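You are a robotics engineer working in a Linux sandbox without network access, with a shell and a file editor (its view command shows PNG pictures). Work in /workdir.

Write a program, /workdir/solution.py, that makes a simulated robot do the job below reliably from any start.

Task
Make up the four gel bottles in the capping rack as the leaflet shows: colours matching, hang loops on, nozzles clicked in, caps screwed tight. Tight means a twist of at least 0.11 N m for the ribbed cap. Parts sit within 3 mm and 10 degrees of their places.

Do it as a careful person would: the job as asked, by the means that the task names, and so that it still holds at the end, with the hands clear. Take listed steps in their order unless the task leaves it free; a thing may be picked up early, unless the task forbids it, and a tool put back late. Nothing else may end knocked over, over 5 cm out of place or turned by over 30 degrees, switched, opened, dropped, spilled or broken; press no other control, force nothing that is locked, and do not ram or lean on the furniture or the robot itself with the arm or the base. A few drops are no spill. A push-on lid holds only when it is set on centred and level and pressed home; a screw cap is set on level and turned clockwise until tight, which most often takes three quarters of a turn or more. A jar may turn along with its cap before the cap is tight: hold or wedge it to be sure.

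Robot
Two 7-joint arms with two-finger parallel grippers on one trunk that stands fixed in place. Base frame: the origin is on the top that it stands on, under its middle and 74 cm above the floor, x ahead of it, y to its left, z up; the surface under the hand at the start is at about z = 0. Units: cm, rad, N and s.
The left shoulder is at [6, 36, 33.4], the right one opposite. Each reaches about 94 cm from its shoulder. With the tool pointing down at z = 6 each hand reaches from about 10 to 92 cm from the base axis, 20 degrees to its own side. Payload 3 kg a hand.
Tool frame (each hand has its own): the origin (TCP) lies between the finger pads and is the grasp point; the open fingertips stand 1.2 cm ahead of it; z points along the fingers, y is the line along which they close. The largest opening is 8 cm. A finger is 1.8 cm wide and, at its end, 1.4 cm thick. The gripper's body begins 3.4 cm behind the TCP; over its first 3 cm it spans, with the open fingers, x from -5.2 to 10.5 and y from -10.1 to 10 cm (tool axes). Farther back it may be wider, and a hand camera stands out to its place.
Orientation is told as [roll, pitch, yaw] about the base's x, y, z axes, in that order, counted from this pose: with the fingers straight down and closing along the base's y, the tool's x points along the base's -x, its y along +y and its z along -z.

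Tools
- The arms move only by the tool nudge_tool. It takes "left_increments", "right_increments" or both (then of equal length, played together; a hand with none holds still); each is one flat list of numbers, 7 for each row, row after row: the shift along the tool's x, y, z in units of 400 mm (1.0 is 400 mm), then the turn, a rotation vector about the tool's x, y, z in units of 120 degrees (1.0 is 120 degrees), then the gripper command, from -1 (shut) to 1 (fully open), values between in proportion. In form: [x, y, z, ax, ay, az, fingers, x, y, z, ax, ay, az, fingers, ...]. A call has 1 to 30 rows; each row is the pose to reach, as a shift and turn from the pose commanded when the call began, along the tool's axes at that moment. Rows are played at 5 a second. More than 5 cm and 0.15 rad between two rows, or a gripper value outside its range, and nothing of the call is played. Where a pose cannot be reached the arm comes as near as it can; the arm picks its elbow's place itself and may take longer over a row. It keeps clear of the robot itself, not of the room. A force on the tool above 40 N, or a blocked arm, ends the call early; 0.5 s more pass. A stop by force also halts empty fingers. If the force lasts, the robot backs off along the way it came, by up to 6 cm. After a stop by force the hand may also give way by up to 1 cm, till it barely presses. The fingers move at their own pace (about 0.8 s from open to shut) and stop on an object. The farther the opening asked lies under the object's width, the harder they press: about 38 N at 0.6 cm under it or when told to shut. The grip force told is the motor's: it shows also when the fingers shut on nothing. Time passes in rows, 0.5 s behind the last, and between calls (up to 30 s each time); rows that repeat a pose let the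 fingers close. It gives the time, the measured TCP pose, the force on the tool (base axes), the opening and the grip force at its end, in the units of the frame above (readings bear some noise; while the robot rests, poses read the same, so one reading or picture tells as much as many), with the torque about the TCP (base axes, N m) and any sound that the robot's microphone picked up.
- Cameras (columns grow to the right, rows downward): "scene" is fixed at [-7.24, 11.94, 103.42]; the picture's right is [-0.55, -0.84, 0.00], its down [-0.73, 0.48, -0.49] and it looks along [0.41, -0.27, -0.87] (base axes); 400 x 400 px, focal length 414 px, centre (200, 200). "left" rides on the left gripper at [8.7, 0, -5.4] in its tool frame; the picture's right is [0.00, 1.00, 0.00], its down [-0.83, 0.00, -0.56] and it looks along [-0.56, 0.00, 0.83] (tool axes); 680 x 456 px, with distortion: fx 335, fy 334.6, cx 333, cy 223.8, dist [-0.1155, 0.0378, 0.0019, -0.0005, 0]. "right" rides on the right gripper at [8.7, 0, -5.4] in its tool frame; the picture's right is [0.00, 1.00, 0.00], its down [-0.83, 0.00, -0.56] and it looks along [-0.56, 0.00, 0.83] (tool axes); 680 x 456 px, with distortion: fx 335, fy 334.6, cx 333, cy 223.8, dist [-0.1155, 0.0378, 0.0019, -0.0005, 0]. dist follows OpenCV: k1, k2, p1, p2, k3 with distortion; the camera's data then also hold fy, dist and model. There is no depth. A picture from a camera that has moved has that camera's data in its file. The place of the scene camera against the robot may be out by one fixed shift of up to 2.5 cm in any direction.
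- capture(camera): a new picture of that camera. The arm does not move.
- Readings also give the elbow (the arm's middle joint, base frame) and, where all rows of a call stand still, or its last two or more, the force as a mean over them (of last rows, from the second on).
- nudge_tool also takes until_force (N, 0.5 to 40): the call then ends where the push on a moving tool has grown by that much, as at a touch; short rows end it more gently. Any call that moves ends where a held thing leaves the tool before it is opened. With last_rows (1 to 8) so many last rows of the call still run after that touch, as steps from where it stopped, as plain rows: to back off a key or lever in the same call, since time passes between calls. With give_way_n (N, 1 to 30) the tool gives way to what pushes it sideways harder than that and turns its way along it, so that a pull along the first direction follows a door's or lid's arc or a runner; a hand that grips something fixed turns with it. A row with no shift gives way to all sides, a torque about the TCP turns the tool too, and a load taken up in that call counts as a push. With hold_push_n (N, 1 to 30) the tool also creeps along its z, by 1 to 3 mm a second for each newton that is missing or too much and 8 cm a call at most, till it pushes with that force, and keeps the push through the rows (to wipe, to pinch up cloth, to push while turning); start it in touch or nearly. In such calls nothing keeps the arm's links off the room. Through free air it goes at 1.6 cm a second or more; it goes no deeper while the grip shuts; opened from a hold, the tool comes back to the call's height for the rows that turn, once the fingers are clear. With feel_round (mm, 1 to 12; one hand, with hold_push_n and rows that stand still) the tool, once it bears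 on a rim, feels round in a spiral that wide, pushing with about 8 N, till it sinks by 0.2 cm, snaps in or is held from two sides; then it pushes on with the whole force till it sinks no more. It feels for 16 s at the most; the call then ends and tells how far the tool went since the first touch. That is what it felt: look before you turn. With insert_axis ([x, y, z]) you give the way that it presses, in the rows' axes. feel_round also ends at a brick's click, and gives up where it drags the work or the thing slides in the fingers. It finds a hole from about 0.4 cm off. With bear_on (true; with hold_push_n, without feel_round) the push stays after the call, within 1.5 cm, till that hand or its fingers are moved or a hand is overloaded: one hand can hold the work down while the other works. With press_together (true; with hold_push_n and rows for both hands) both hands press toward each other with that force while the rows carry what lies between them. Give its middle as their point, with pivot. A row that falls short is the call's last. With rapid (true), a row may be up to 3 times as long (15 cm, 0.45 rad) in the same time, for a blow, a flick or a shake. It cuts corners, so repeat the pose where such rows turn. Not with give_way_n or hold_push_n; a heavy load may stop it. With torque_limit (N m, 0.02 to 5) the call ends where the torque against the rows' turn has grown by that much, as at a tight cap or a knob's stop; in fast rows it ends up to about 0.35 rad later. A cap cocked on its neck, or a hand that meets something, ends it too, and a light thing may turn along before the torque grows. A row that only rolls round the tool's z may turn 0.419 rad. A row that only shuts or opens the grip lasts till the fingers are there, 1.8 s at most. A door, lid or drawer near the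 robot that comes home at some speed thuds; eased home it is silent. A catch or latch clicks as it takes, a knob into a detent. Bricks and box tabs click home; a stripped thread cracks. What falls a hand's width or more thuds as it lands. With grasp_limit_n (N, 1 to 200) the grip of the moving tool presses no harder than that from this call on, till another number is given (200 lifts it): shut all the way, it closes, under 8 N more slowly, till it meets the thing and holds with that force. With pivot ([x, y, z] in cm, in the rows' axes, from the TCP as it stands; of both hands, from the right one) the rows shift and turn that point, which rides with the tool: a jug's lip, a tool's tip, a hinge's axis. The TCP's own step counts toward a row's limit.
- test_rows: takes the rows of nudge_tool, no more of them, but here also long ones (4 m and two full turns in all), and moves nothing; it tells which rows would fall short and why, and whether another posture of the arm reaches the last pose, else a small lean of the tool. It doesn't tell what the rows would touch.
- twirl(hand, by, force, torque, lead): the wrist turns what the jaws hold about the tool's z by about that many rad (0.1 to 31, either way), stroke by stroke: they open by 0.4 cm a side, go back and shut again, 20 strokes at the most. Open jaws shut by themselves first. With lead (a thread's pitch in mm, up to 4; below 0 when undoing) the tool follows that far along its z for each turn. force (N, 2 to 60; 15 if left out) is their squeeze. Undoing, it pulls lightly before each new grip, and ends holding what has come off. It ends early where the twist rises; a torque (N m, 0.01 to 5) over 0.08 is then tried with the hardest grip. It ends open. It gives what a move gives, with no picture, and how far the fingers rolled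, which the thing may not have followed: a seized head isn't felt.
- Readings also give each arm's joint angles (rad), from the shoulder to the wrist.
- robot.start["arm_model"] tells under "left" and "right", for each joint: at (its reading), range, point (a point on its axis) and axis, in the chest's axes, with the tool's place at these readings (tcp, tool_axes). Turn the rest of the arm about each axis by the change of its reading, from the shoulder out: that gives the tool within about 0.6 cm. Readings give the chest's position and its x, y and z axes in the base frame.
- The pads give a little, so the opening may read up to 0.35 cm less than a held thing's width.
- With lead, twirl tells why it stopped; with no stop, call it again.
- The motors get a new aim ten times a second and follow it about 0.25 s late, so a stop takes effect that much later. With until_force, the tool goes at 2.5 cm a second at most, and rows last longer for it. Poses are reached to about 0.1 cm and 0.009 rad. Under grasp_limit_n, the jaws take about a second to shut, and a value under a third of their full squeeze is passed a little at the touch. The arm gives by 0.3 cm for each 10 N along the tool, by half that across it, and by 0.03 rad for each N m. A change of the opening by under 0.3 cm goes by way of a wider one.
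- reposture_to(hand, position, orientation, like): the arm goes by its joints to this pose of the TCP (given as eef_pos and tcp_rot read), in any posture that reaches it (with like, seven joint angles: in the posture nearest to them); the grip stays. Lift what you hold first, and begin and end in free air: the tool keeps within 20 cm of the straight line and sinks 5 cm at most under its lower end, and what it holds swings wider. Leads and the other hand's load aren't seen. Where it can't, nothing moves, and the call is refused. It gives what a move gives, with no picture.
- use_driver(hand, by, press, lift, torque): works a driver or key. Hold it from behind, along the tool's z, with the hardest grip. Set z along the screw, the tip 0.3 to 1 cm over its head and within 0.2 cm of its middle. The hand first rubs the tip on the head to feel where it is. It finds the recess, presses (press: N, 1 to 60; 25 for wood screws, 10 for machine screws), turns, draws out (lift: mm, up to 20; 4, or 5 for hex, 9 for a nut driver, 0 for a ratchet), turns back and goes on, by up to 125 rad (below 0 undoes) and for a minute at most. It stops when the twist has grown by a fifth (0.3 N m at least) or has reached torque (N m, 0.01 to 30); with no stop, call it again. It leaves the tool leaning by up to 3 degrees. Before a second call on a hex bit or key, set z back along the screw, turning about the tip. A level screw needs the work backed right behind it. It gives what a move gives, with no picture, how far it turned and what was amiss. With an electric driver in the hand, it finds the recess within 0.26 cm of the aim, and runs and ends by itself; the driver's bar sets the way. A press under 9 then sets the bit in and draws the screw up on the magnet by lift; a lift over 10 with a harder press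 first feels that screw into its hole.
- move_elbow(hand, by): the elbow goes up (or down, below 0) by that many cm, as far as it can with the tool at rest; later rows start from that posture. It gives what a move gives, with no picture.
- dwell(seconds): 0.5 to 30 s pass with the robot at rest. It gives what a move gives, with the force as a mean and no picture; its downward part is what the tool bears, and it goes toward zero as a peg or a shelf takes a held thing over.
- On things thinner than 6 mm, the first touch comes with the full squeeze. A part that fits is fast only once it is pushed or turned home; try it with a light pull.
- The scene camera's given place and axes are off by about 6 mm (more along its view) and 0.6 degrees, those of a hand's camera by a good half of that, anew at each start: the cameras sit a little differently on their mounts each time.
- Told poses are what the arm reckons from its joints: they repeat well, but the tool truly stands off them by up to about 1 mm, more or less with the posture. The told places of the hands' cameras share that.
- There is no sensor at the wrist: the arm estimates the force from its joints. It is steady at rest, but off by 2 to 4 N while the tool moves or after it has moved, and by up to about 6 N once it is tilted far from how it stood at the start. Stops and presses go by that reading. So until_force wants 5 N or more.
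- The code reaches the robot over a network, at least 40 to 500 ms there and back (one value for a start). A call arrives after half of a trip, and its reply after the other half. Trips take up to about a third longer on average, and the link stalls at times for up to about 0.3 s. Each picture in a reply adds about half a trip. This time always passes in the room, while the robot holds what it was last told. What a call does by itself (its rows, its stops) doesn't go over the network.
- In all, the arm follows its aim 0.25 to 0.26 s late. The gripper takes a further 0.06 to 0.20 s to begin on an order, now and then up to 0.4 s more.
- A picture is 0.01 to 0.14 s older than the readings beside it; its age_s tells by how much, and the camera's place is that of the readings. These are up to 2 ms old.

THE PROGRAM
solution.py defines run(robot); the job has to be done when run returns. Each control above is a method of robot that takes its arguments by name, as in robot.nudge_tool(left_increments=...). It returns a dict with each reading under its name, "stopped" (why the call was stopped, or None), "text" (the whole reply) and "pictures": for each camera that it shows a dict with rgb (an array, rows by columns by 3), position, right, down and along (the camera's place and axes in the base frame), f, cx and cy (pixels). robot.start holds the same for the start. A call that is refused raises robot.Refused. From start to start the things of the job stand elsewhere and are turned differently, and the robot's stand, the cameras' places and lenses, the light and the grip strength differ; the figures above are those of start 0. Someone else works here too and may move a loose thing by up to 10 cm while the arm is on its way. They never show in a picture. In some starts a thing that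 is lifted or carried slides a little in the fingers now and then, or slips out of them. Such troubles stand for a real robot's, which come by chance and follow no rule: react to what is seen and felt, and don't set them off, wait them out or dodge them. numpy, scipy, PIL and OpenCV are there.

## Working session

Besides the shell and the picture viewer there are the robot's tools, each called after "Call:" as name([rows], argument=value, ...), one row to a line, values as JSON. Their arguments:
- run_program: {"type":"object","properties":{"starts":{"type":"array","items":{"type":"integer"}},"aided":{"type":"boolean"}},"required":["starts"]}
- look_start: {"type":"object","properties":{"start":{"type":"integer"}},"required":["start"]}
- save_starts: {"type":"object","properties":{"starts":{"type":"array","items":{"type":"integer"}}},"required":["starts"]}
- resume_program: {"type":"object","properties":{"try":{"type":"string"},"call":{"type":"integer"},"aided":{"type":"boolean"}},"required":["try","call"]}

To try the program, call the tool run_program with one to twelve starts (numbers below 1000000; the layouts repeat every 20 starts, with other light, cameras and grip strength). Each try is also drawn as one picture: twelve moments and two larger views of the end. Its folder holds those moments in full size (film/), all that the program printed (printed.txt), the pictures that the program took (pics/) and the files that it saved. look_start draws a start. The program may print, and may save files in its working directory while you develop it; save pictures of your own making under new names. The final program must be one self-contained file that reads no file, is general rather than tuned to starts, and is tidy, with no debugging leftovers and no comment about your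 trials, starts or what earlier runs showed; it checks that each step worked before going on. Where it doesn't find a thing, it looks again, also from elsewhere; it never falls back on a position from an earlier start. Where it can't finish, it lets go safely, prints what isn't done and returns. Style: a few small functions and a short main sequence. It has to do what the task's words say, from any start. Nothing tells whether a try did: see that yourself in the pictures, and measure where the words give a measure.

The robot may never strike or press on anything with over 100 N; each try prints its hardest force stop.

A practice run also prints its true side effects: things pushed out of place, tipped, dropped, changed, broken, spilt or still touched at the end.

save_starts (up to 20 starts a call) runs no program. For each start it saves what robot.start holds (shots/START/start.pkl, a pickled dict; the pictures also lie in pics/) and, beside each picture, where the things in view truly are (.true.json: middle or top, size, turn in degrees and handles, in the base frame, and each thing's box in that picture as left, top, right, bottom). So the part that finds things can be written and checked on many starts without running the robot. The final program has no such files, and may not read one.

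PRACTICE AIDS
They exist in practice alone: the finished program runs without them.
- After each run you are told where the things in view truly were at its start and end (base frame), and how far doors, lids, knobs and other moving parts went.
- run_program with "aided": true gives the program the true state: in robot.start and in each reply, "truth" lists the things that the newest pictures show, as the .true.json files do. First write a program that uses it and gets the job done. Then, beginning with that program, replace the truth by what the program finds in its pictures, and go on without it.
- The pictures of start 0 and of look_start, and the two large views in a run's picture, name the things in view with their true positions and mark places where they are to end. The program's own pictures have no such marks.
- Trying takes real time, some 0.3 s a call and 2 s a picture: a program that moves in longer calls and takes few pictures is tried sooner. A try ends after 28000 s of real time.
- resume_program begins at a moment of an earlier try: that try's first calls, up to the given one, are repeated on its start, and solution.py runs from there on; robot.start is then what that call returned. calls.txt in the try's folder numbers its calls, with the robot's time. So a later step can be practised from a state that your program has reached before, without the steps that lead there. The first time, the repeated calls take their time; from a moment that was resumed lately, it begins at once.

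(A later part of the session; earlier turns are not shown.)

```bash
cd /workdir; wc -l src/*.py; cat src/e_job.py
```

```text
  150 src/a_shapes.py
  385 src/b_vision.py
  169 src/c_arm.py
  361 src/d_bench.py
  554 src/e_job.py
 1619 total

# ---------------------------------------------------------------- finding things

def racked_bodies(bench):
    return [body for part in bench.parts if part.done for body in part.bodies()]


def rack_block(bench):
    return [carry(bench.arms[0].rack, corners((-3.7, -13.8, MAT_Z - RACK_Z), (3.7, 13.8, 0)))]


def segmented(bench, view):
    return view.segment(bench.mat, rack_block(bench))


def of_the_mat(bench, view):
    """The view, segmented, without what stands in the rack; the rack itself only counts after a mishap."""
    patches = [carry(bench.arms[0].rack, corners((PATCH_X - .55, y - 1.4, 0), (PATCH_X + .55, y + 1.4, 0)))
               for y in POCKETS_Y]
    return segmented(bench, view.without(racked_bodies(bench) + (patches if bench.upset else rack_block(bench))))


def rests(bench, part):
    """The ways in which a part may rest, as (floor, pose); after a mishap it may lie on its side, and anywhere."""
    kind, ways, floors = part.kind, [np.eye(4)], [MAT_Z]
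    if bench.upset and (part.pose is None or part.unsure or not upright(part.pose) or part.floor() != MAT_Z):
        ways += {BOTTLE: [turn(x=PI / 2), turn(y=PI / 2)], LOOP: [turn(y=.2) @ turn(x=PI / 2)]}.get(
            kind, [turn(y=PI / 2)])
        floors += [RACK_Z, 0]
    return [(MAT_Z, shift(z=PEG_Z))] * (kind is LOOP) + [(z, kind.resting(way, z)) for z in floors for way in ways]


def has_floor(bench, place, z):
    """Whether the rack, the mat or the table beside it lies at this height under a place."""
    off_rack, off_mat = (beyond(carry(inv(pose), place), size)
                         for pose, size in ((bench.arms[0].rack, RACK_SIZE), (bench.mat, MAT_SIZE)))
    return off_rack < .5 if z == RACK_Z else off_mat < 1.5 if z else 0 < off_mat < 10 and bench.room_distance(place) > 0


def apart_from_others(bench, part, views):
    """The views without the other parts of the same colour."""
    bodies = [body for other in bench.parts if other is not part and other.colour == part.colour
              and other.pose is not None for body in other.bodies()]
    return [view.without(bodies) for view in views]


def sightings(bench, part, views, near=None):
    """For each way of resting, the support and pose of the part's best match where no other part is."""
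    taken = np.array([body.mean(0) for other in bench.parts if other is not part and other.pose is not None
                      for body in other.bodies()]).reshape(-1, 3)

    def allowed(floor, pose):
        place = carry(pose, part.kind.middle)
        return has_floor(bench, place, floor) and np.all(norm((taken - place)[:, :2], axis=1) > 1.2) and \
            (near is None or norm((place - near)[:2]) < 3.5)

    return [locate(views, part.kind, part.colour, rest, partial(allowed, floor)) for floor, rest in rests(bench, part)]


def update(bench, views):
    """Bring the places of the loose parts up to date with these views, the best match first."""
    for colour in HUES:
        doubtful = []
        for part in bench.parts:
            if part.colour == colour and not part.done:
                here = -1 if part.pose is None else support(views, part.kind, colour, part.pose)
                part.pose = None if here < -.1 else part.pose
                doubtful += [part] * int(here < .1)
        while doubtful:
            value, pose, part = best((*best(sightings(bench, part, apart_from_others(bench, part, views))), part)
                                     for part in doubtful)
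            if value < .25:
                break
            if part.pose is None or value > .5 or norm((pose - part.pose)[:3, 3]) < 3:
                part.pose, part.unsure = pose, bench.upset
            doubtful.remove(part)


def from_above(x, y):
    """The tool pose from which the camera looks straight down on a place."""
    return shift(x, y, 41) @ turn(y=CAMERA_LEAN) @ TOOL_DOWN @ shift(*-CAMERA_AT)


def calibrate(bench, arm, rack):
    """Find how this arm's camera sits and where it sees the rack; returns the views taken."""
    views, obstacles = [], bench.obstacles(arm)
    for x, y, z, yaw in ((0, -6, 17, 0), (2, 0, 12, .7), (2, 0, 17, 1.6), (0, 6, 14, PI)):
        poses = [nudged(rack @ shift(x, (y - away) * arm.sign, z - RACK_Z), yaw=-yaw * arm.sign) @ TOOL_DOWN
                 for away in (0, 4, 8, 12)]
        bench.travel(arm, next((pose for pose in poses if bench.reaches(arm, pose, obstacles)), poses[-1]))
        views.append(arm.look())
    if not (fit := fit_mount(views, rack)):
        raise Trouble(f'the {arm.side} camera does not see the rack clearly')
    arm.rack, arm.mount = fit
    return views


def read_patches(bench, rack, views):
    """Where along the rack the pocket of each colour lies."""
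    views = [view.without([]).segment(bench.mat) for view in views]
    pockets = {}
    for y in POCKETS_Y:
        patch = carry(rack, corners((PATCH_X - .3, y - 1, 0), (PATCH_X + .3, y + 1, 0)))[None]
        votes = {colour: sum(view.sample(np.float32(view.colours[colour]), view.project(patch)).sum() for view in views)
                 for colour in HUES}
        pockets[max(votes, key=votes.get)] = y
    if len(pockets) < len(POCKETS_Y):
        raise Trouble('the colour patches of the rack cannot be told apart')
    return pockets


def find_rack(bench, views):
    """Find the mat and the rack in these views and calibrate both cameras on the rack."""
    right, left = bench.arms
    rack = find_rectangle(views, RACK_SIZE, RACK_Z, 1, np.arange(-.6, .61, .1))
    bench.mat = find_rectangle(views, MAT_SIZE, MAT_Z, -1, [0])
    close = calibrate(bench, right, at_height(fit_rack(views, rack, (6, 4, 2))[0], RACK_Z))
    for view in views:
        view.remount(right.mount)
    bench.mat = find_rectangle(views, MAT_SIZE, MAT_Z, -1, [0])
    bench.pockets = read_patches(bench, right.rack, views + close)
    calibrate(bench, bench.engage(left), right.rack)


def overview(bench, arm, places):
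    """Views straight down on these places."""
    views = []
    for place in places:
        bench.travel(bench.engage(arm), from_above(*place))
        views.append(arm.look())
    return views


def get_bearings(bench):
    """Find the rack, looking from further places if need be, and then the parts."""
    (right, left), views = bench.arms, []
    for places in (((37, -24), (37, 4)), ((44, -10), (44, 14)), ((31, -16), (31, 10))):
        try:
            views += overview(bench, right, places)
            find_rack(bench, views)
            break
        except Trouble as trouble:
            print('Trouble with the rack:', trouble)
    else:
        raise Trouble('the rack is not found')
    views += overview(bench, left, bench.mat[:2, 3] + ((3, 8), (3, 28)))
    views = [of_the_mat(bench, view) for view in views]
    update(bench, views)
    search(bench, bench.parts, views)


def lookouts(bench):
    """Tool poses from which to search: over the hand, from above, then close round the rack and along the mat."""
    x, y = bench.mat[:2, 3]
    yield from_above(*bench.active.tool[:2, 3])
    yield from (from_above(x + 3, y + along) for along in (0, 25, -25))
    for along, yaw in product((8, 0, -8) * bench.upset, (0, PI)):
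        yield bench.active.rack @ shift(0, along, 13) @ turn(z=yaw) @ TOOL_DOWN
    for along, yaw in product((27, 9, -9, -27), (0, PI)):
        yield shift(x + 3 - 6 * np.cos(yaw), y + along, 24) @ turn(z=yaw) @ TOOL_DOWN


def look_from(bench, *tools):
    """A view of the mat from the first of these poses that either arm can take, or None."""
    for tool, arm in product(tools, (bench.active, bench.other(bench.active))):
        obstacles = bench.obstacles_when_engaged(arm, ())
        if bench.reaches(arm, tool, obstacles) and bench.hand_clearance(tool, arm.gap, obstacles) > .8:
            with suppress(Trouble):
                bench.travel(bench.engage(arm), tool)
                return of_the_mat(bench, arm.look())
    return None


def search(bench, parts, views=()):
    """Look from one place after another until these parts are found."""
    views = list(views)
    for tool in lookouts(bench):
        if all(part.pose is not None for part in parts):
            return
        if view := look_from(bench, tool):
            views.append(view)
            update(bench, views)


def examine(bench, part):
    """Look at a part closely from several sides to tell how it rests."""
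    views, kind = [], part.kind
    for side in (0, PI / 2, PI, -PI / 2):
        place, axis = carry(part.pose, kind.middle), part.pose[:3, 2]
        yaw = side + (0 if abs(axis[2]) > .5 else np.arctan2(axis[1], axis[0]))
        over = shift(*place[:2], carry(part.pose, kind.points)[:, 2].max()) @ turn(z=yaw)
        tools = [over @ turn(y=lean) @ shift(z=z) @ TOOL_DOWN for z, lean in product((5, 12, 19), (0, .3, -.3))]
        if view := look_from(bench, *tools):
            views += apart_from_others(bench, part, [view])
            part.pose = best([(0, part.pose)] + sightings(bench, part, views, place))[1]
    if views:
        poses = [pose for value, pose in sightings(bench, part, views, carry(part.pose, kind.middle)) if value > 0]
        value, pose = identify(views, kind, part.colour, poses + ([part.sent.goal] if part.sent else []))
        part.pose = pose if value > .2 else None
        if value > .2 and (kind is CAP and hollowness(views, pose) > 0 or kind is LOOP and pose[2, 2] < 0):
            part.pose = pose @ shift(z=kind.height) @ turn(x=PI)
    part.unsure = False


# ---------------------------------------------------------------- handling a part

def vantage(bench, arm, tool, place):
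    """A pose like this one, but higher and aside, so that the camera looks steeply down on a place."""
    tool, obstacles = at_height(tool, HOVER_Z + .5), bench.obstacles(arm)
    for slant in (.22, .34):
        slant = max(slant, lean_of(tool))
        camera, ray = carry(tool, CAMERA_AT), tool[:3, :3] @ (-np.sin(slant), 0, np.cos(slant))
        offset = place - camera
        pose = nudged(tool, *offset - ray * offset[2] / ray[2])
        if bench.reaches(arm, pose, obstacles) and bench.hand_clearance(pose, arm.gap, obstacles) > .8:
            return pose
    return tool


def still_there(bench, plan, views):
    """Take a look; returns whether the part is about where it was thought, with room for the fingers."""
    part, expected = plan.part, plan.part.pose
    views.append(of_the_mat(bench, plan.arm.look()))
    update(bench, views[-1:])
    if part.pose is None:
        return False
    moved = abs(carry(part.pose, part.kind.middle) - carry(expected, part.kind.middle))
    if not upright(expected) and moved.max() < 1.5:    # one view tells less of a fallen part than examine did
        part.pose, part.unsure = expected, False
    room = bench.descent_clearance(part.pose @ plan.grasp, plan.width, bench.obstacles(plan.arm, [part]))
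    return not part.unsure and moved.max() < 1.5 and room > min(plan.room - .25, 0)


def sight(bench, plan):
    """Measure the part's pose from above and come down close over it; returns whether the plan still holds."""
    arm, part, views = plan.arm, plan.part, []
    arm.open(plan.width + FINGER_PLAY)
    bench.travel(arm, vantage(bench, arm, part.pose @ plan.grasp, carry(part.pose, part.kind.middle)))
    if not still_there(bench, plan, views):
        return False
    pose, share = refine(views, part.kind, part.pose)
    if share > .4 and agreement(views[0], part.kind, part.colour, pose) > .12:
        part.pose = pose
    elif plan.homing:
        part.pose = None
        raise Trouble(f'the {part} does not look as expected')
    measured = part.pose
    arm.move(at_height(measured @ plan.grasp, HOVER_Z))
    reach_down(plan, at_height(measured @ plan.grasp, carry(measured, part.kind.points)[:, 2].max() + 2.3))
    return still_there(bench, plan, views) and norm((part.pose - measured)[:3, 3]) < .01


def reach_down(plan, tool):
    if plan.arm.touch(tool, step=.5) and plan.arm.distance(tool) > .3:
        raise Trouble(f'the fingers did not get down to the {plan.part}')


def grip(plan, tool):
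    """Go down over the part with open fingers and shut them on it; any hold will do to move it aside."""
    arm = plan.arm
    reach_down(plan, tool)
    arm.shut()
    if arm.gap < LEAST_GAP or plan.homing and abs(arm.gap - plan.width + .1) > .35:
        raise Trouble(f'the fingers did not close on the {plan.part}')


def lift(arm):
    arm.rise_to(arm.tool[2, 3] + HOVER_Z - carry(arm.tool, arm.load)[:, 2].min())


def release(plan):
    plan.arm.open(plan.width + FINGER_PLAY)
    plan.arm.rise_to(HOVER_Z + 2)


def pick_up(bench, plan):
    arm, part = plan.arm, plan.part
    grip(plan, part.pose @ plan.grasp)
    if part.kind is LOOP and abs(part.pose[2, 3] - PEG_Z) < .2:
        bench.pegs.append(part.pose)
    held = inv(arm.tool) @ part.pose
    plan.grasp = plan.held = inv(shift(y=(inv(plan.grasp) - held)[1, 3]) @ held)
    part.pose, arm.load = None, carry(inv(plan.held), part.kind.points)
    lift(arm)


def set_down(bench, plan):
    """Leave the held part at its goal on the mat."""
    arm, part = plan.arm, plan.part
    bench.travel(arm, at_height(plan.goal, HOVER_Z) @ plan.held)
    if not arm.touch(nudged(plan.goal, z=1.5) @ plan.held, step=.5):
        arm.touch(nudged(plan.goal, z=-.4) @ plan.held, force=6)
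    release(plan)
    part.pose, part.unsure, part.moves, part.sent = plan.goal, bench.upset, part.moves + 1, None


def regard(bench, plan):
    """Look how the part sits in the fingers now."""
    arm, part = plan.arm, plan.part
    if abs(arm.gap - plan.width + .1) > .3:
        raise Trouble(f'the {part} has rolled over in the fingers')
    if part.kind is not BOTTLE:
        view = segmented(bench, arm.look())
        pose, share = fit_held(view, part.kind, part.colour, view.tool @ inv(plan.grasp))
        if share > .3:
            plan.held = inv(pose) @ view.tool
    if abs(lean_of(plan.held) - lean_of(plan.grasp)) > .15:
        raise Trouble(f'the {part} has tipped in the fingers')


def way_in(plan, home):
    """The part's poses from above its place on; a loop is hooked over the neck aslant, then laid level."""
    kind = plan.part.kind
    if kind is not LOOP:
        return [at_height(home, kind.entry_z + z) for z in (1, .25)]
    hinge = np.r_[(home @ plan.held)[:2, 1], 0] * np.sign(plan.tilt)
    low_side = np.cross(hinge, (0, 0, 1))
    edge = home[:3, 3] + .87 * low_side
    return [shift(*edge + out * low_side + (0, 0, kind.entry_z - kind.home_z + z)) @
            turn(*hinge * tilt) @ shift(*-edge) @ home
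            for tilt, out, z in ((HOOK_TILT, .4, .8), (HOOK_TILT, .4, -.33), (HOOK_TILT, -.25, -.33),
                                 (0, -.2, -.45), (0, 0, -.7))]


def press_in(arm, tool):
    """Push a nozzle, harder each time, till it clicks."""
    for force in (12, 20):
        if not arm.clicked:
            arm.touch(nudged(tool, z=-.5 - force / 30), force, step=.1)


def try_home(bench, plan, home):
    """One guarded try at putting the held part in this pose; returns whether it went in."""
    arm, kind = plan.arm, plan.part.kind
    first, *further = way_in(plan, home)
    arm.rise_to((first @ plan.held)[2, 3] - .3)
    arm.move(first @ plan.held)
    regard(bench, plan)
    gap = arm.gap
    if any(arm.touch(pose @ plan.held) for pose in further):
        return False
    arm.touch(nudged(home, z=-.5) @ plan.held, force=7, step=.15 if kind is NOZZLE else .25)
    inside = (arm.tool - home @ plan.held)[2, 3] < kind.slack and abs(arm.gap - gap) < .12
    if inside and kind is NOZZLE:
        press_in(arm, home @ plan.held)
    return inside or arm.clicked and kind is NOZZLE


def insert(bench, plan):
    """Bring the held part into its place, feeling round for it if need be."""
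    arm, part = plan.arm, plan.part
    part.sent = plan
    bench.travel(arm, at_height(plan.goal, HOVER_Z) @ plan.held)
    view = arm.look().without(racked_bodies(bench) + [carry(arm.tool, arm.load)])
    rack, share = fit_rack([view], arm.rack)
    home = (rack @ inv(arm.rack) if share > .5 else np.eye(4)) @ plan.goal
    across = (home @ plan.held)[:2, 1]
    spiral = ((0, 0), (1, 0), (-1, 0), (0, 1), (0, -1), (2, 0), (-2, 0), (1, 1), (-1, -1), (1, -1), (-1, 1))
    for x, y in spiral[:5 if part.kind is BOTTLE else None]:
        pose = nudged(home, *.14 * (x * across[::-1] * (1, -1) + y * across))
        if try_home(bench, plan, pose):
            plan.goal, plan.inside, plan.clicked = pose, True, arm.clicked
            return release(plan)
    raise Trouble(f'the {part} does not go home')


def seen_at_home(bench, plan):
    """Whether the camera sees the part in its place."""
    arm, part = plan.arm, plan.part
    for z in (HOVER_Z + 2, HOVER_Z + 5):
        bench.approach(arm, at_height(plan.goal @ plan.grasp, z))
        if match_at_home(segmented(bench, arm.look()), part.kind, part.colour, plan.goal)[0] > part.kind.least:
            return True
    return False


def over_goal(plan, z):
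    """The tool pointing straight down, turned as in the plan's grasp, this high over the part's foot at its goal."""
    return nudged(plan.goal, z=z) @ turn(z=yaw_of(plan.grasp) + PI) @ TOOL_DOWN


def loop_turn(bench, plan):
    """How far a loop is seen to be turned on its neck, looking past the neck and any nozzle in it."""
    arm, goal, colour = plan.arm, plan.goal, plan.part.colour
    bench.travel(arm, vantage(bench, arm, over_goal(plan, 0), goal[:3, 3]))
    view = segmented(bench, arm.look().without([carry(goal, lathe((.6, .75), (2.4, .75), (3, .2)))]))
    _, pose = climb(partial(agreement, view, LOOP, colour), LOOP, match_at_home(view, LOOP, colour, goal)[1])
    pose, share = refine([view], LOOP, pose, reaches=(3, 2.5))
    return yaw_of(inv(goal) @ pose) if share > .4 else 0


def straighten(bench, plan):
    """Turn a loop on its neck till its eye points the right way."""
    arm, grasp = bench.engage(plan.arm), shift(z=1.25 - LOOP.grip_z) @ plan.grasp
    arm.open(plan.width + FINGER_PLAY)
    for _ in range(4):
        if abs(off := loop_turn(bench, plan)) < .06:
            break
        arm.move(at_height(nudged(plan.goal, yaw=off) @ grasp, HOVER_Z))
        grip(plan, nudged(plan.goal, yaw=off) @ grasp)
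        arm.play(plan.goal @ grasp)
        release(plan)
    plan.part.unsure = False


def tighten(bench, plan):
    """Screw a cap down; one that jams too high is taken off again."""
    arm, part, tool = plan.arm, plan.part, over_goal(plan, CAP.grip_z)
    arm.move(at_height(tool, HOVER_Z + 1))
    grip(plan, tool)
    if not any('torque' in arm.twirl(16, torque=.2) for _ in range(3)):
        raise Trouble(f'the {part} does not get tight')
    pose, share = fit_held(segmented(bench, arm.look()), CAP, part.colour, at_height(plan.goal, TIGHT_Z))
    if share > .4 and pose[2, 3] > TIGHT_Z + .35:
        arm.twirl(-16)
        plan.held = inv(plan.goal) @ at_height(arm.tool, tool[2, 3])
        arm.load = carry(inv(plan.held), CAP.points)
        raise Trouble(f'the {part} jams before it is down')
    plan.goal = at_height(plan.goal, TIGHT_Z)
    release(plan)


def fingers_empty(plan):
    """Shut the fingers once, to feel whether the part clings to them."""
    plan.arm.shut()
    empty = plan.arm.gap < LEAST_GAP
    plan.arm.open(plan.width + FINGER_PLAY)
    return empty


def finish(bench, plan):
    """Do what a part still needs in its place, if it is seen there, or was felt to go in and is nowhere else."""
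    arm, part = bench.engage(plan.arm), plan.part
    arm.open(plan.width + FINGER_PLAY)
    part.pose = None
    plan.seen = seen_at_home(bench, plan)
    if not plan.seen:
        plan.inside = plan.inside and fingers_empty(plan)
        if not (plan.inside and plan in part.failures):
            part.sent = plan if plan.inside else None
            raise Trouble(f'the {part} is not in its place')
    if part.kind is LOOP:
        straighten(bench, plan)
    elif part.kind is CAP:
        tighten(bench, plan)
    elif part.kind is NOZZLE and not plan.clicked:
        grip(plan, nudged(plan.goal, z=.2) @ plan.grasp)
        press_in(arm, plan.goal @ plan.grasp)
        release(plan)
    part.pose, part.done, part.unsure = plan.goal, True, False


def transfer(bench, plan):
    """Take a part to its goal, unless it turns out to have been moved."""
    bench.engage(plan.arm)
    if sight(bench, plan):
        pick_up(bench, plan)
        (insert if plan.homing else set_down)(bench, plan)
    plan.arm.rise_to(HOVER_Z)


def empty_hand(bench, plan):
    """Set down what the hand still holds, and get clear."""
    arm, part = plan.arm, plan.part
    if arm.load is not None and arm.gap > LEAST_GAP:
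        lift(arm)
        aside = Plan(part, arm, plan.held, plan.width, 0, homing=False, held=plan.held)
        obstacles = bench.obstacles(arm)
        if bench.find_goal(aside, bench.set_downs(aside, bench.free_places(part), obstacles), obstacles):
            set_down(bench, aside)
    release(plan)


def attempt(action, bench, plan):
    """Carry out an action; after a mishap the hand is emptied and the part is left for another try."""
    for action in (action, empty_hand, empty_hand, empty_hand):
        try:
            return action(bench, plan)
        except Trouble as trouble:
            print(f'Trouble with the {plan.part}: {trouble}')
            bench.note_mishap(plan)
    raise Trouble(f'the {plan.arm.side} hand cannot be freed')


# ---------------------------------------------------------------- the job

def clear_the_rack(bench):
    """Move aside the parts that stand so near the rack that the bottles would shut them in."""
    for part in bench.parts * 3:
        if part.pose is not None and part.kind is not BOTTLE and abs(part.pose - bench.active.rack)[0, 3] < 12 and \
                bench.gets_hemmed_in(part) and (plan := bench.plan(part, homing=False)):
            attempt(transfer, bench, plan)
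            find(bench, [part])


def find(bench, parts):
    """Make sure of where and how these parts rest."""
    for _ in range(3):
        search(bench, parts)
        unsure = [part for part in parts if part.unsure and part.pose is not None]
        for part in unsure:
            examine(bench, part)
        if all(part.pose is not None for part in unsure):
            return


def advance(bench, parts):
    """Do the next thing that brings one of these parts nearer to being finished."""
    if not any(part.sent and part.sent.inside and part.sent not in part.failures for part in parts):
        find(bench, parts)
    for part in parts:
        if part.maybe_home():
            return attempt(finish, bench, part.sent)
    plan = bench.choose(parts)
    loops = [part for part in bench.stack_under(plan.part) if part.kind is LOOP and part.unsure]
    if plan.homing and plan.part.kind is CAP and loops:
        attempt(straighten, bench, loops[0].sent)
    elif not plan.part.unsure:
        attempt(transfer, bench, plan)
    if not plan.homing:
        find(bench, [plan.part])


def do_step(bench, kind):
    """Bring the four parts of one kind home."""
    for _ in range(36):
        parts = [part for part in bench.parts if part.kind is kind and not part.done]
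        if not parts:
            return
        if any(len(part.failures) > 9 for part in parts):
            break
        advance(bench, parts)
    raise Trouble(f'not every {kind.name} is in its place')


def report(parts):
    print('Not done:', ', '.join(str(part) for part in parts if not part.done) or 'nothing')
    if unseen := [str(part) for part in parts if part.done and not part.sent.seen]:
        print('Felt to go in, but not seen in place:', ', '.join(unseen))


def run(robot):
    bench = Bench(robot)
    try:
        get_bearings(bench)
        clear_the_rack(bench)
        for kind in STEPS:
            do_step(bench, kind)
    except Trouble as trouble:
        print('Giving up:', trouble)
    for arm in bench.arms:
        with suppress(Trouble):
            bench.park(arm)
    report(bench.parts)
```

```bash
cd /workdir; cat src/d_bench.py
```

```text
# ---------------------------------------------------------------- the bench and the planning

LEAST_CLEARANCE = .25
FINGER_PLAY = 1.1
HOVER_Z = 12
HOOK_TILT = .5
SMALL_ROOM = (30, -7, 0)
HOME_YAWS = {BOTTLE: (PI / 2, -PI / 2), LOOP: (.05,)}    # the loop turns back a little with its cap


@dataclass(eq=False)
class Part:
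    kind: Kind
    colour: str
    pose: np.ndarray = None     # None while it is held or not found
    done: bool = False
    moves: int = 0              # how often it has been set down on the mat
    unsure: bool = False        # it may have fallen over since it was last examined
    sent: 'Plan' = None         # the plan by which it last got as far as the rack
    failures: list = field(default_factory=list)    # plans that went wrong

    def __str__(self):
        return f'{self.colour} {self.kind.name}'

    def bodies(self):
        return [carry(self.pose, body) for body in self.kind.solids]

    def floor(self):
        """Height of the surface below it."""
        lowest = carry(self.pose, self.kind.points)[:, 2].min()
        return RACK_Z if lowest > RACK_Z - .4 else MAT_Z if lowest > MAT_Z / 2 else 0

    def straddle(self, points, along, yaw, lean):
        """The grasp with a finger on each side of these points of it, so far along its axis, and its width."""
        x, y, z = carry(self.pose, np.r_[self.kind.middle[:2], along])
        tool = shift(x, y, max(z + .6, self.floor() + 1.6)) @ turn(z=yaw) @ turn(y=lean) @ TOOL_DOWN
        across = carry(inv(tool) @ self.pose, points)[:, 1]
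        grasp = inv(self.pose) @ tool @ shift(y=(across.max() + across.min()) / 2)
        return grasp, min(np.ptp(across), 8 - FINGER_PLAY)

    def maybe_home(self):
        """Whether it was taken to its place and has not been seen elsewhere since."""
        return self.sent is not None and (
            self.pose is None or self.pose[2, 2] > .98 and norm((self.pose - self.sent.goal)[:3, 3]) < .6)


@dataclass(eq=False)
class Plan:
    part: Part
    arm: Arm
    grasp: np.ndarray           # the tool's pose in the part's frame
    width: float
    cost: float
    homing: bool                # the part goes home, not just to a better place on the mat
    goal: np.ndarray = None
    tilt: float = 0.0           # further lean of the tool that the work at the goal needs
    room: float = 0.0           # clearance of the hand on its way down to the part
    held: np.ndarray = None     # the grasp as the part now sits in the fingers
    inside: bool = False        # the part was felt to go in
    clicked: bool = False       # the part was heard to click in
    seen: bool = False          # the part was seen in its place


def swings(pose, tool):
    """The turns about the closing line by which the tool can stand a fallen part up, or nearly so.

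    A part that is upside down only gets as far as lying on its side.
    """
    lean, full = lean_of(tool), np.arctan2(np.cross(pose[:3, 2], (0, 0, 1)) @ tool[:3, 1], pose[2, 2])
    if pose[2, 2] < -.5:
        full = np.sign(.23 - lean if pose[2, 2] < -.95 else full) * (abs(full) - PI / 2)
    shorts = (0, .15, .26, .33, .5)[:4 if pose[2, 2] > -.5 else 5]
    return [swing for swing in full - np.sign(full) * np.array(shorts)
            if -.8 < lean + swing < 1.3 and abs(pose[:3, 2] @ tool[:3, 1]) < .3]


def alike(grasp, other):
    """Whether two grasps put the fingers in about the same places."""
    _, closing, pointing = abs(np.diag(grasp[:3, :3].T @ other[:3, :3]))
    return closing > .95 and pointing > .98 and norm((grasp - other)[:3, 3]) < .35


def box_distance(boxes, pose, spheres):
    """Least distance from boxes, given in the frame of a pose, to spheres; below 0 where they overlap."""
    centres = carry(inv(pose), spheres[:, :3])
    near = norm(centres, axis=1) < 22 + spheres[:, 3]
    low, high = np.array(boxes).transpose(1, 0, 2)[:, :, None]
    out = np.maximum(low - centres[near], centres[near] - high)
    return (norm(np.maximum(out, 0), axis=2) + np.minimum(out.max(2), 0) - spheres[near, 3]).min(initial=9)


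class Bench:
    """What is known of the work place, and moves that keep clear of it."""

    def __init__(self, robot):
        self.arms = Arm(robot, 'right'), Arm(robot, 'left')
        self.parts = [Part(kind, colour) for kind in STEPS for colour in HUES]
        self.mat = None
        self.pockets = {}       # colour: y along the rack
        self.pegs = []
        self.upset = False      # something has gone wrong, so that parts may have fallen over
        self.active = self.arms[0]

    def other(self, arm):
        return self.arms[arm is self.arms[0]]

    def note_mishap(self, plan):
        """From now on parts may have fallen over, and a falling part may have turned the loops in the rack."""
        plan.part.failures.append(plan)
        self.upset = plan.part.unsure = True
        for part in self.parts:
            part.unsure |= part.done and part.kind is LOOP and plan.part.kind is not BOTTLE

    def obstacles(self, arm, ignore=()):
        """Spheres for the robot's other members, and points for all that stands on the mat."""
        points = [body[::2] for part in self.parts if part.pose is not None and part not in ignore
                  for body in part.bodies()]
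        points += [carry(peg, lathe((0, 1.1), (.8, .7))[::4]) for peg in self.pegs
                   if all(part.pose is None or norm((part.pose - peg)[:2, 3]) > 1 for part in ignore)]
        rack = arm.rack if arm.rack is not None else self.other(arm).rack
        if rack is not None:
            z = -1 if ignore and ignore[0].pose is not None and ignore[0].floor() == RACK_Z else 0
            grid = product(np.linspace(-.5, .5, 8) * RACK_SIZE[0], np.linspace(-.5, .5, 36) * RACK_SIZE[1], [z])
            points.append(carry(rack, np.array(list(grid))))
        points = np.vstack(points + [np.zeros((0, 3))])
        trunk = [(0, 0, 2, 5.3), (3.5, 0, 10, 3.5)] + [(0, 0, z, 2.5) for z in range(8, 100, 4)]
        members = np.vstack([trunk, arm.column(), self.other(arm).body()]) + (0, 0, 0, .7)
        return np.vstack([members, np.c_[points, np.zeros(len(points))]])

    def room_distance(self, points):
        """Distance to the side wall, the back wall, the leaflet that leans on it and the shelf above.

        They are reckoned from the mat. Until that has been seen, the arms keep to a cautiously small room.
        """
        x, y, z = (points - (SMALL_ROOM if self.mat is None else (*self.mat[:2, 3], 0))).T
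        return np.min([59.5 - y, 37.5 - x, .58 * z - .815 * (x - 18.2),
                       np.hypot(np.maximum(15 - x, 0), np.maximum(73 - z, 0))], 0)

    def hand_clearance(self, tool, gap, obstacles, load=None):
        boxes = HAND_BOXES + finger_boxes(gap) + ([] if load is None else [(load.min(0), load.max(0))])
        outer = carry(tool, np.vstack([corners(*box) for box in HAND_BOXES]))
        return min(box_distance(boxes, tool, obstacles), self.room_distance(outer).min(), outer[:, 2].min() - MAT_Z)

    def link_clearance(self, spheres, obstacles):
        apart = norm(spheres[:, None, :3] - obstacles[:, :3], axis=2) - spheres[:, 3:] - obstacles[:, 3]
        return min(apart.min(), (self.room_distance(spheres[:, :3]) - spheres[:, 3]).min() - 1)

    def reaches(self, arm, tool, obstacles):
        """Whether the arm can come straight down to this pose from the hover height."""
        joints = None
        for z in np.linspace(0, max(HOVER_Z + 5 - tool[2, 3], 0), 3):
            joints = arm.solve(nudged(tool, z=z), joints, spare=.04)
            if joints is None or self.link_clearance(arm.links(joints)[1], obstacles) < 0:
                return False
        return True

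    def travel(self, arm, tool):
        """Take an arm to a pose in free air, by way of other points if need be."""
        obstacles = self.obstacles(arm)
        hubs = [shift(x, y * arm.sign, z) @ TOOL_DOWN for x, y, z in ((44, 31, 32), (41, 10, 25), (35, -8, 22))]
        raised = [nudged(arm.tool, z=5 * (arm.tool[2, 3] < 30)), nudged(tool, z=5), nudged(tool, 5, 0, 3)]
        poses = [arm.tool, tool] + raised + hubs
        postures = [arm.joints] + [arm.solve(pose) for pose in poses[1:]]

        def clearance(joints):
            pose, spheres = arm.links(joints)
            return min(self.hand_clearance(pose, arm.gap, obstacles, arm.load), self.link_clearance(spheres, obstacles))

        @cache
        def clear(a, b):
            if postures[a] is None or postures[b] is None:
                return False
            least = min([.8] + [clearance(postures[end]) - .15 for end in {a, b} & {0, 1}])
            count = 2 + int(max(abs(postures[b] - postures[a]) * (35, 35, 20, 25, 10, 10, 6)))
            return (b != 1 or clearance(postures[1]) > -1) and all(
                clearance(joints) >= least for joints in np.linspace(postures[a], postures[b], count))

        here, refused = 0, set()
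        while here != 1:
            routes = ((here, *via, 1) for count in range(4) for via in permutations(range(2, len(poses)), count))
            route = next((route for route in routes if here not in route[1:] and
                          all(leg not in refused and clear(*leg) for leg in zip(route, route[1:]))), None)
            if route is None:
                raise Trouble(f'the {arm.side} arm has no clear way to {tool[:3, 3].round(1)}')
            if arm.swing(poses[route[1]], postures[route[1]]):
                here = route[1]
            else:
                refused.add(route[:2])

    def approach(self, arm, tool):
        """Travel to a pose unless the arm is about there."""
        if arm.distance(tool) > 1 or norm(turn_of(inv(arm.tool) @ tool)) > .7:
            self.travel(arm, tool)

    def parking(self, arm):
        return shift(32, 35 * arm.sign, 53) @ turn(z=-arm.sign * PI / 2) @ TOOL_DOWN

    def park(self, arm):
        self.approach(arm, self.parking(arm))

    def engage(self, arm):
        """One arm works at a time; the other waits out of the way."""
        self.park(self.other(arm))
        self.active = arm
        return arm

    def obstacles_when_engaged(self, arm, ignore):
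        other = self.other(arm)
        joints, other.joints = other.joints, other.solve(self.parking(other))
        obstacles = self.obstacles(arm, ignore)
        other.joints = joints
        return obstacles

    def descent_clearance(self, tool, width, obstacles):
        """Clearance of the open hand all along its way straight down to this pose."""
        near = obstacles[norm(obstacles[:, :2] - tool[:2, 3], axis=1) < 5]
        swept = np.vstack([near - (0, 0, z, 0) for z in np.arange(0, 7, .4)])
        return min(box_distance(finger_boxes(width + FINGER_PLAY), tool, swept),
                   *(self.hand_clearance(nudged(tool, z=z), width + FINGER_PLAY, obstacles) for z in (0, 2.5, 5, 9)))

    def grasps(self, part, homing):
        """Ways to hold a part, as (cost, grasp, width); one that is only moved may be held off centre."""
        ways = self.upright_grasps(part, homing) if upright(part.pose) else \
            chain(self.fallen_grasps(part), self.rough_grasps(part))
        for (cost, grasp, width), off in product(ways, [0] if homing else (0, .4, -.4, .75, -.75)):
            tool = part.pose @ grasp
            yield cost + 10 * abs(off), inv(part.pose) @ nudged(tool, *off * np.cross(tool[:3, 1], (0, 0, 1))), width

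    def upright_grasps(self, part, homing):
        kind = part.kind
        if kind is BOTTLE:
            sides = [(turn(z=k * PI / 2), kind.widths[k % 2], 2.5 * (k % 2)) for k in range(4)]
        elif kind is LOOP:      # pads set askew keep back from the eye, which could catch on them
            askew = list(product((0, PI), np.arange(-2, 3) * .15))
            sides = [(turn(z=off) @ shift(-.08 - .8 * abs(off)) @ turn(z=yaw), kind.widths[0], 8 * abs(off))
                     for yaw, off in askew]
            sides += [(shift(kind.middle[0]) @ turn(z=yaw + PI / 2 + 2 * off), kind.widths[1] - abs(off),
                       6 + 16 * abs(off)) for yaw, off in askew if not homing]
        else:
            sides = [(turn(z=k * PI / 12), kind.widths[0], 0) for k in range(24)]
        height = max(kind.grip_z, part.floor() + 1.27 - part.pose[2, 3])
        for (side, width, cost), lean in product(sides, (0, .15, -.15, .3, -.3, .45, -.45, .6, .75)):
            z = height + 1.2 * (np.cos(lean) - 1) + .6 * abs(np.sin(lean))
            yield cost + 12 * abs(lean), side @ shift(z=z) @ turn(y=lean) @ TOOL_DOWN, width

    def fallen_grasps(self, part):
        """Ways to hold a fallen part across; those that lean far let the hand swing it up."""
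        kind, axis = part.kind, part.pose[:3, 2]
        body, neck = BOTTLE.solids
        spots = {BOTTLE: [(body, 3.8, 0), (body, 1.4, 2), (neck, 6.1, 4)],
                 LOOP: [(kind.points, .2, 0)]}.get(kind, [(kind.points, .8 * kind.grip_z, 0)])
        yaws = np.arctan2(axis[1], axis[0]) + np.arange(0, 2 * PI, PI if axis[2] > -.95 else PI / 6)
        for (points, along, cost), yaw, lean in product(spots, yaws, (-.42, -.3, 0, .3, .55, .8, .88)):
            grasp, width = part.straddle(points, along, yaw, lean)
            swing = swings(part.pose, part.pose @ grasp)
            yield cost + (2 + 4 * abs(lean + swing[0] / 2 - .23) if swing else 12 + 4 * abs(lean)), grasp, width

    def rough_grasps(self, part):
        """Ways to take a fallen part from any side, to get it out of a corner; it will turn in the fingers."""
        for yaw, lean in product(np.arange(12) * PI / 6, (0, .3, -.3)):
            yield 24 + 4 * abs(lean), *part.straddle(part.kind.points, part.kind.middle[2], yaw, lean)

    def home(self, part, arm):
        return arm.rack @ shift(0, self.pockets[part.colour], part.kind.home_z - RACK_Z)

    def homes(self, part, arm, grasp):
        """The poses that a part may have at home, each with a tilt of the tool."""
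        place = self.home(part, arm)
        yaws = np.array([0, 6, 1, 5, 7, 11, 2, 4, 8, 10, 3, 9]) * PI / 6 - yaw_of(grasp)
        tilts = {LOOP: sorted((-HOOK_TILT, HOOK_TILT), key=lambda tilt: abs(lean_of(grasp) + tilt + .05)),
                 CAP: [-lean_of(grasp)]}.get(part.kind, [0])
        return [(place @ turn(z=yaw), tilt) for yaw, tilt in product(HOME_YAWS.get(part.kind, yaws), tilts)]

    def free_places(self, part):
        """Places on the mat with room around them, where both arms reach well."""
        places = np.array(list(product(np.arange(-12, 13, 3), np.arange(-30, 31, 3)))) + self.mat[:2, 3]
        room = norm(places[:, None] - self.obstacles(self.active, [part])[:, :2], axis=2).min(1)
        return places[np.argsort(norm(places - (42, 0), axis=1) / 10 - np.minimum(room, 8))[:6]]

    def set_downs(self, plan, places, obstacles):
        """The poses in which a part may be left at these places: upright, or else with room to right it."""
        part, attitudes = plan.part, [np.eye(4)]
        if part.pose is not None and not upright(part.pose):
            tool = part.pose @ plan.grasp
            attitudes = [turn(*swing * tool[:3, 1]) @ part.pose for swing in swings(part.pose, tool)]
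        poses = (shift(*place) @ turn(z=k * PI / 4) @ shift(*-attitude[:3, 3]) @ attitude
                 for attitude, place, k in product(attitudes or [part.pose], places, range(8)))
        goals = [(part.kind.resting(pose, MAT_Z), 0) for pose in poses]
        if not attitudes:
            yield from (goal for goal in goals if self.can_right(plan.arm, replace(part, pose=goal[0]), obstacles))
        yield from goals

    def can_right(self, arm, part, obstacles):
        return any(cost < 4 and self.descent_clearance(part.pose @ grasp, width, obstacles) > .5 and
                   self.reaches(arm, part.pose @ grasp, obstacles) for cost, grasp, width in self.fallen_grasps(part))

    def find_goal(self, plan, goals, obstacles):
        """Give the plan the first of these goals that its grasp suits; returns whether there is one."""
        for goal, tilt in goals:
            tools = [goal @ plan.grasp] + [nudged(goal, z=1) @ plan.grasp @ turn(y=tilt)] * bool(tilt)
            if all(self.descent_clearance(tool, plan.width, obstacles) > LEAST_CLEARANCE and
                   self.reaches(plan.arm, tool, obstacles) for tool in tools):
                plan.goal, plan.tilt = goal, tilt
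                return True
        return False

    def stack_under(self, part):
        return [other for other in self.parts if other.colour == part.colour and other.done and other is not part]

    def plan(self, part, homing, least=LEAST_CLEARANCE):
        """The best arm and grasp that both pick the part up and bring it to a goal, or None."""
        if homing and (part.pose[2, 2] < .999 or part.floor() == RACK_Z or len(part.failures) > 2 + 2 * part.moves):
            return None
        plans, around = [], {}
        for arm in self.arms:
            around[arm] = [self.obstacles_when_engaged(arm, [part] + more)
                           for more in ([], self.stack_under(part) * homing)]
            reach = norm(part.pose[:2, 3] - arm.pivots[1, :2])
            for cost, grasp, width in self.grasps(part, homing):
                cost += (arm is not self.active) + max(reach - 66, 0) / 4 + 4 * part.moves * (not homing)
                cost += sum((failed.arm is arm) + 3 * alike(failed.grasp, grasp) for failed in part.failures)
                plans.append(Plan(part, arm, grasp, width, cost, homing))
        chosen, places = None, self.free_places(part)
        for plan in sorted(plans, key=lambda plan: plan.cost):
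            to_beat = chosen.cost if chosen else np.inf
            if plan.cost >= to_beat:
                break
            tool, (at_start, at_goal) = part.pose @ plan.grasp, around[plan.arm]
            plan.room = self.descent_clearance(tool, plan.width, at_start)
            cramped = box_distance(HAND_BOXES, tool, self.other(plan.arm).column()) < 2.6
            plan.cost += 5 * max(1 - plan.room, 0) + 6 * cramped
            if plan.room > least and plan.cost < to_beat and self.reaches(plan.arm, tool, at_start):
                goals = self.homes(part, plan.arm, plan.grasp) if homing else self.set_downs(plan, places, at_goal)
                chosen = plan if self.find_goal(plan, goals, at_goal) else chosen
        return chosen

    def gets_hemmed_in(self, part):
        """Whether the part will be out of reach once the others of its step and before stand in the rack."""
        def racked(other):
            pose = self.home(other, self.active) @ turn(z=HOME_YAWS.get(other.kind, [0])[0])
            return Part(other.kind, other.colour, pose, done=True)

        later = copy(self)
        later.parts = [part] + [racked(other) for other in self.parts
                                if other is not part and STEPS.index(other.kind) <= STEPS.index(part.kind)]
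        return not (later.plan(part, homing=True) or later.plan(part, homing=False))

    def choose(self, parts):
        """A part that has fallen on the rack, else the easiest to bring home, else one to move or clear away."""
        loose = [part for part in self.parts if part.pose is not None and not part.done]
        parts = [part for part in parts if part in loose]
        near = [[other for other in loose if other not in parts and
                 any(norm((other.pose - part.pose)[:2, 3]) < reach for part in parts)] for reach in (5, 12)]
        on_rack = [part for part in loose if beyond(carry(inv(self.active.rack), part.pose[:3, 3]), RACK_SIZE) < 0]
        for group, *how in ((on_rack, False), (parts, True), (parts, False), (near[0], False), (parts, False, .05),
                            (near[1], False), (parts, False, -.3)):
            plans = list(filter(None, (self.plan(part, *how) for part in group)))
            if plans:
                return min(plans, key=lambda plan: plan.cost)
        raise Trouble('no part of this step can be reached')
```

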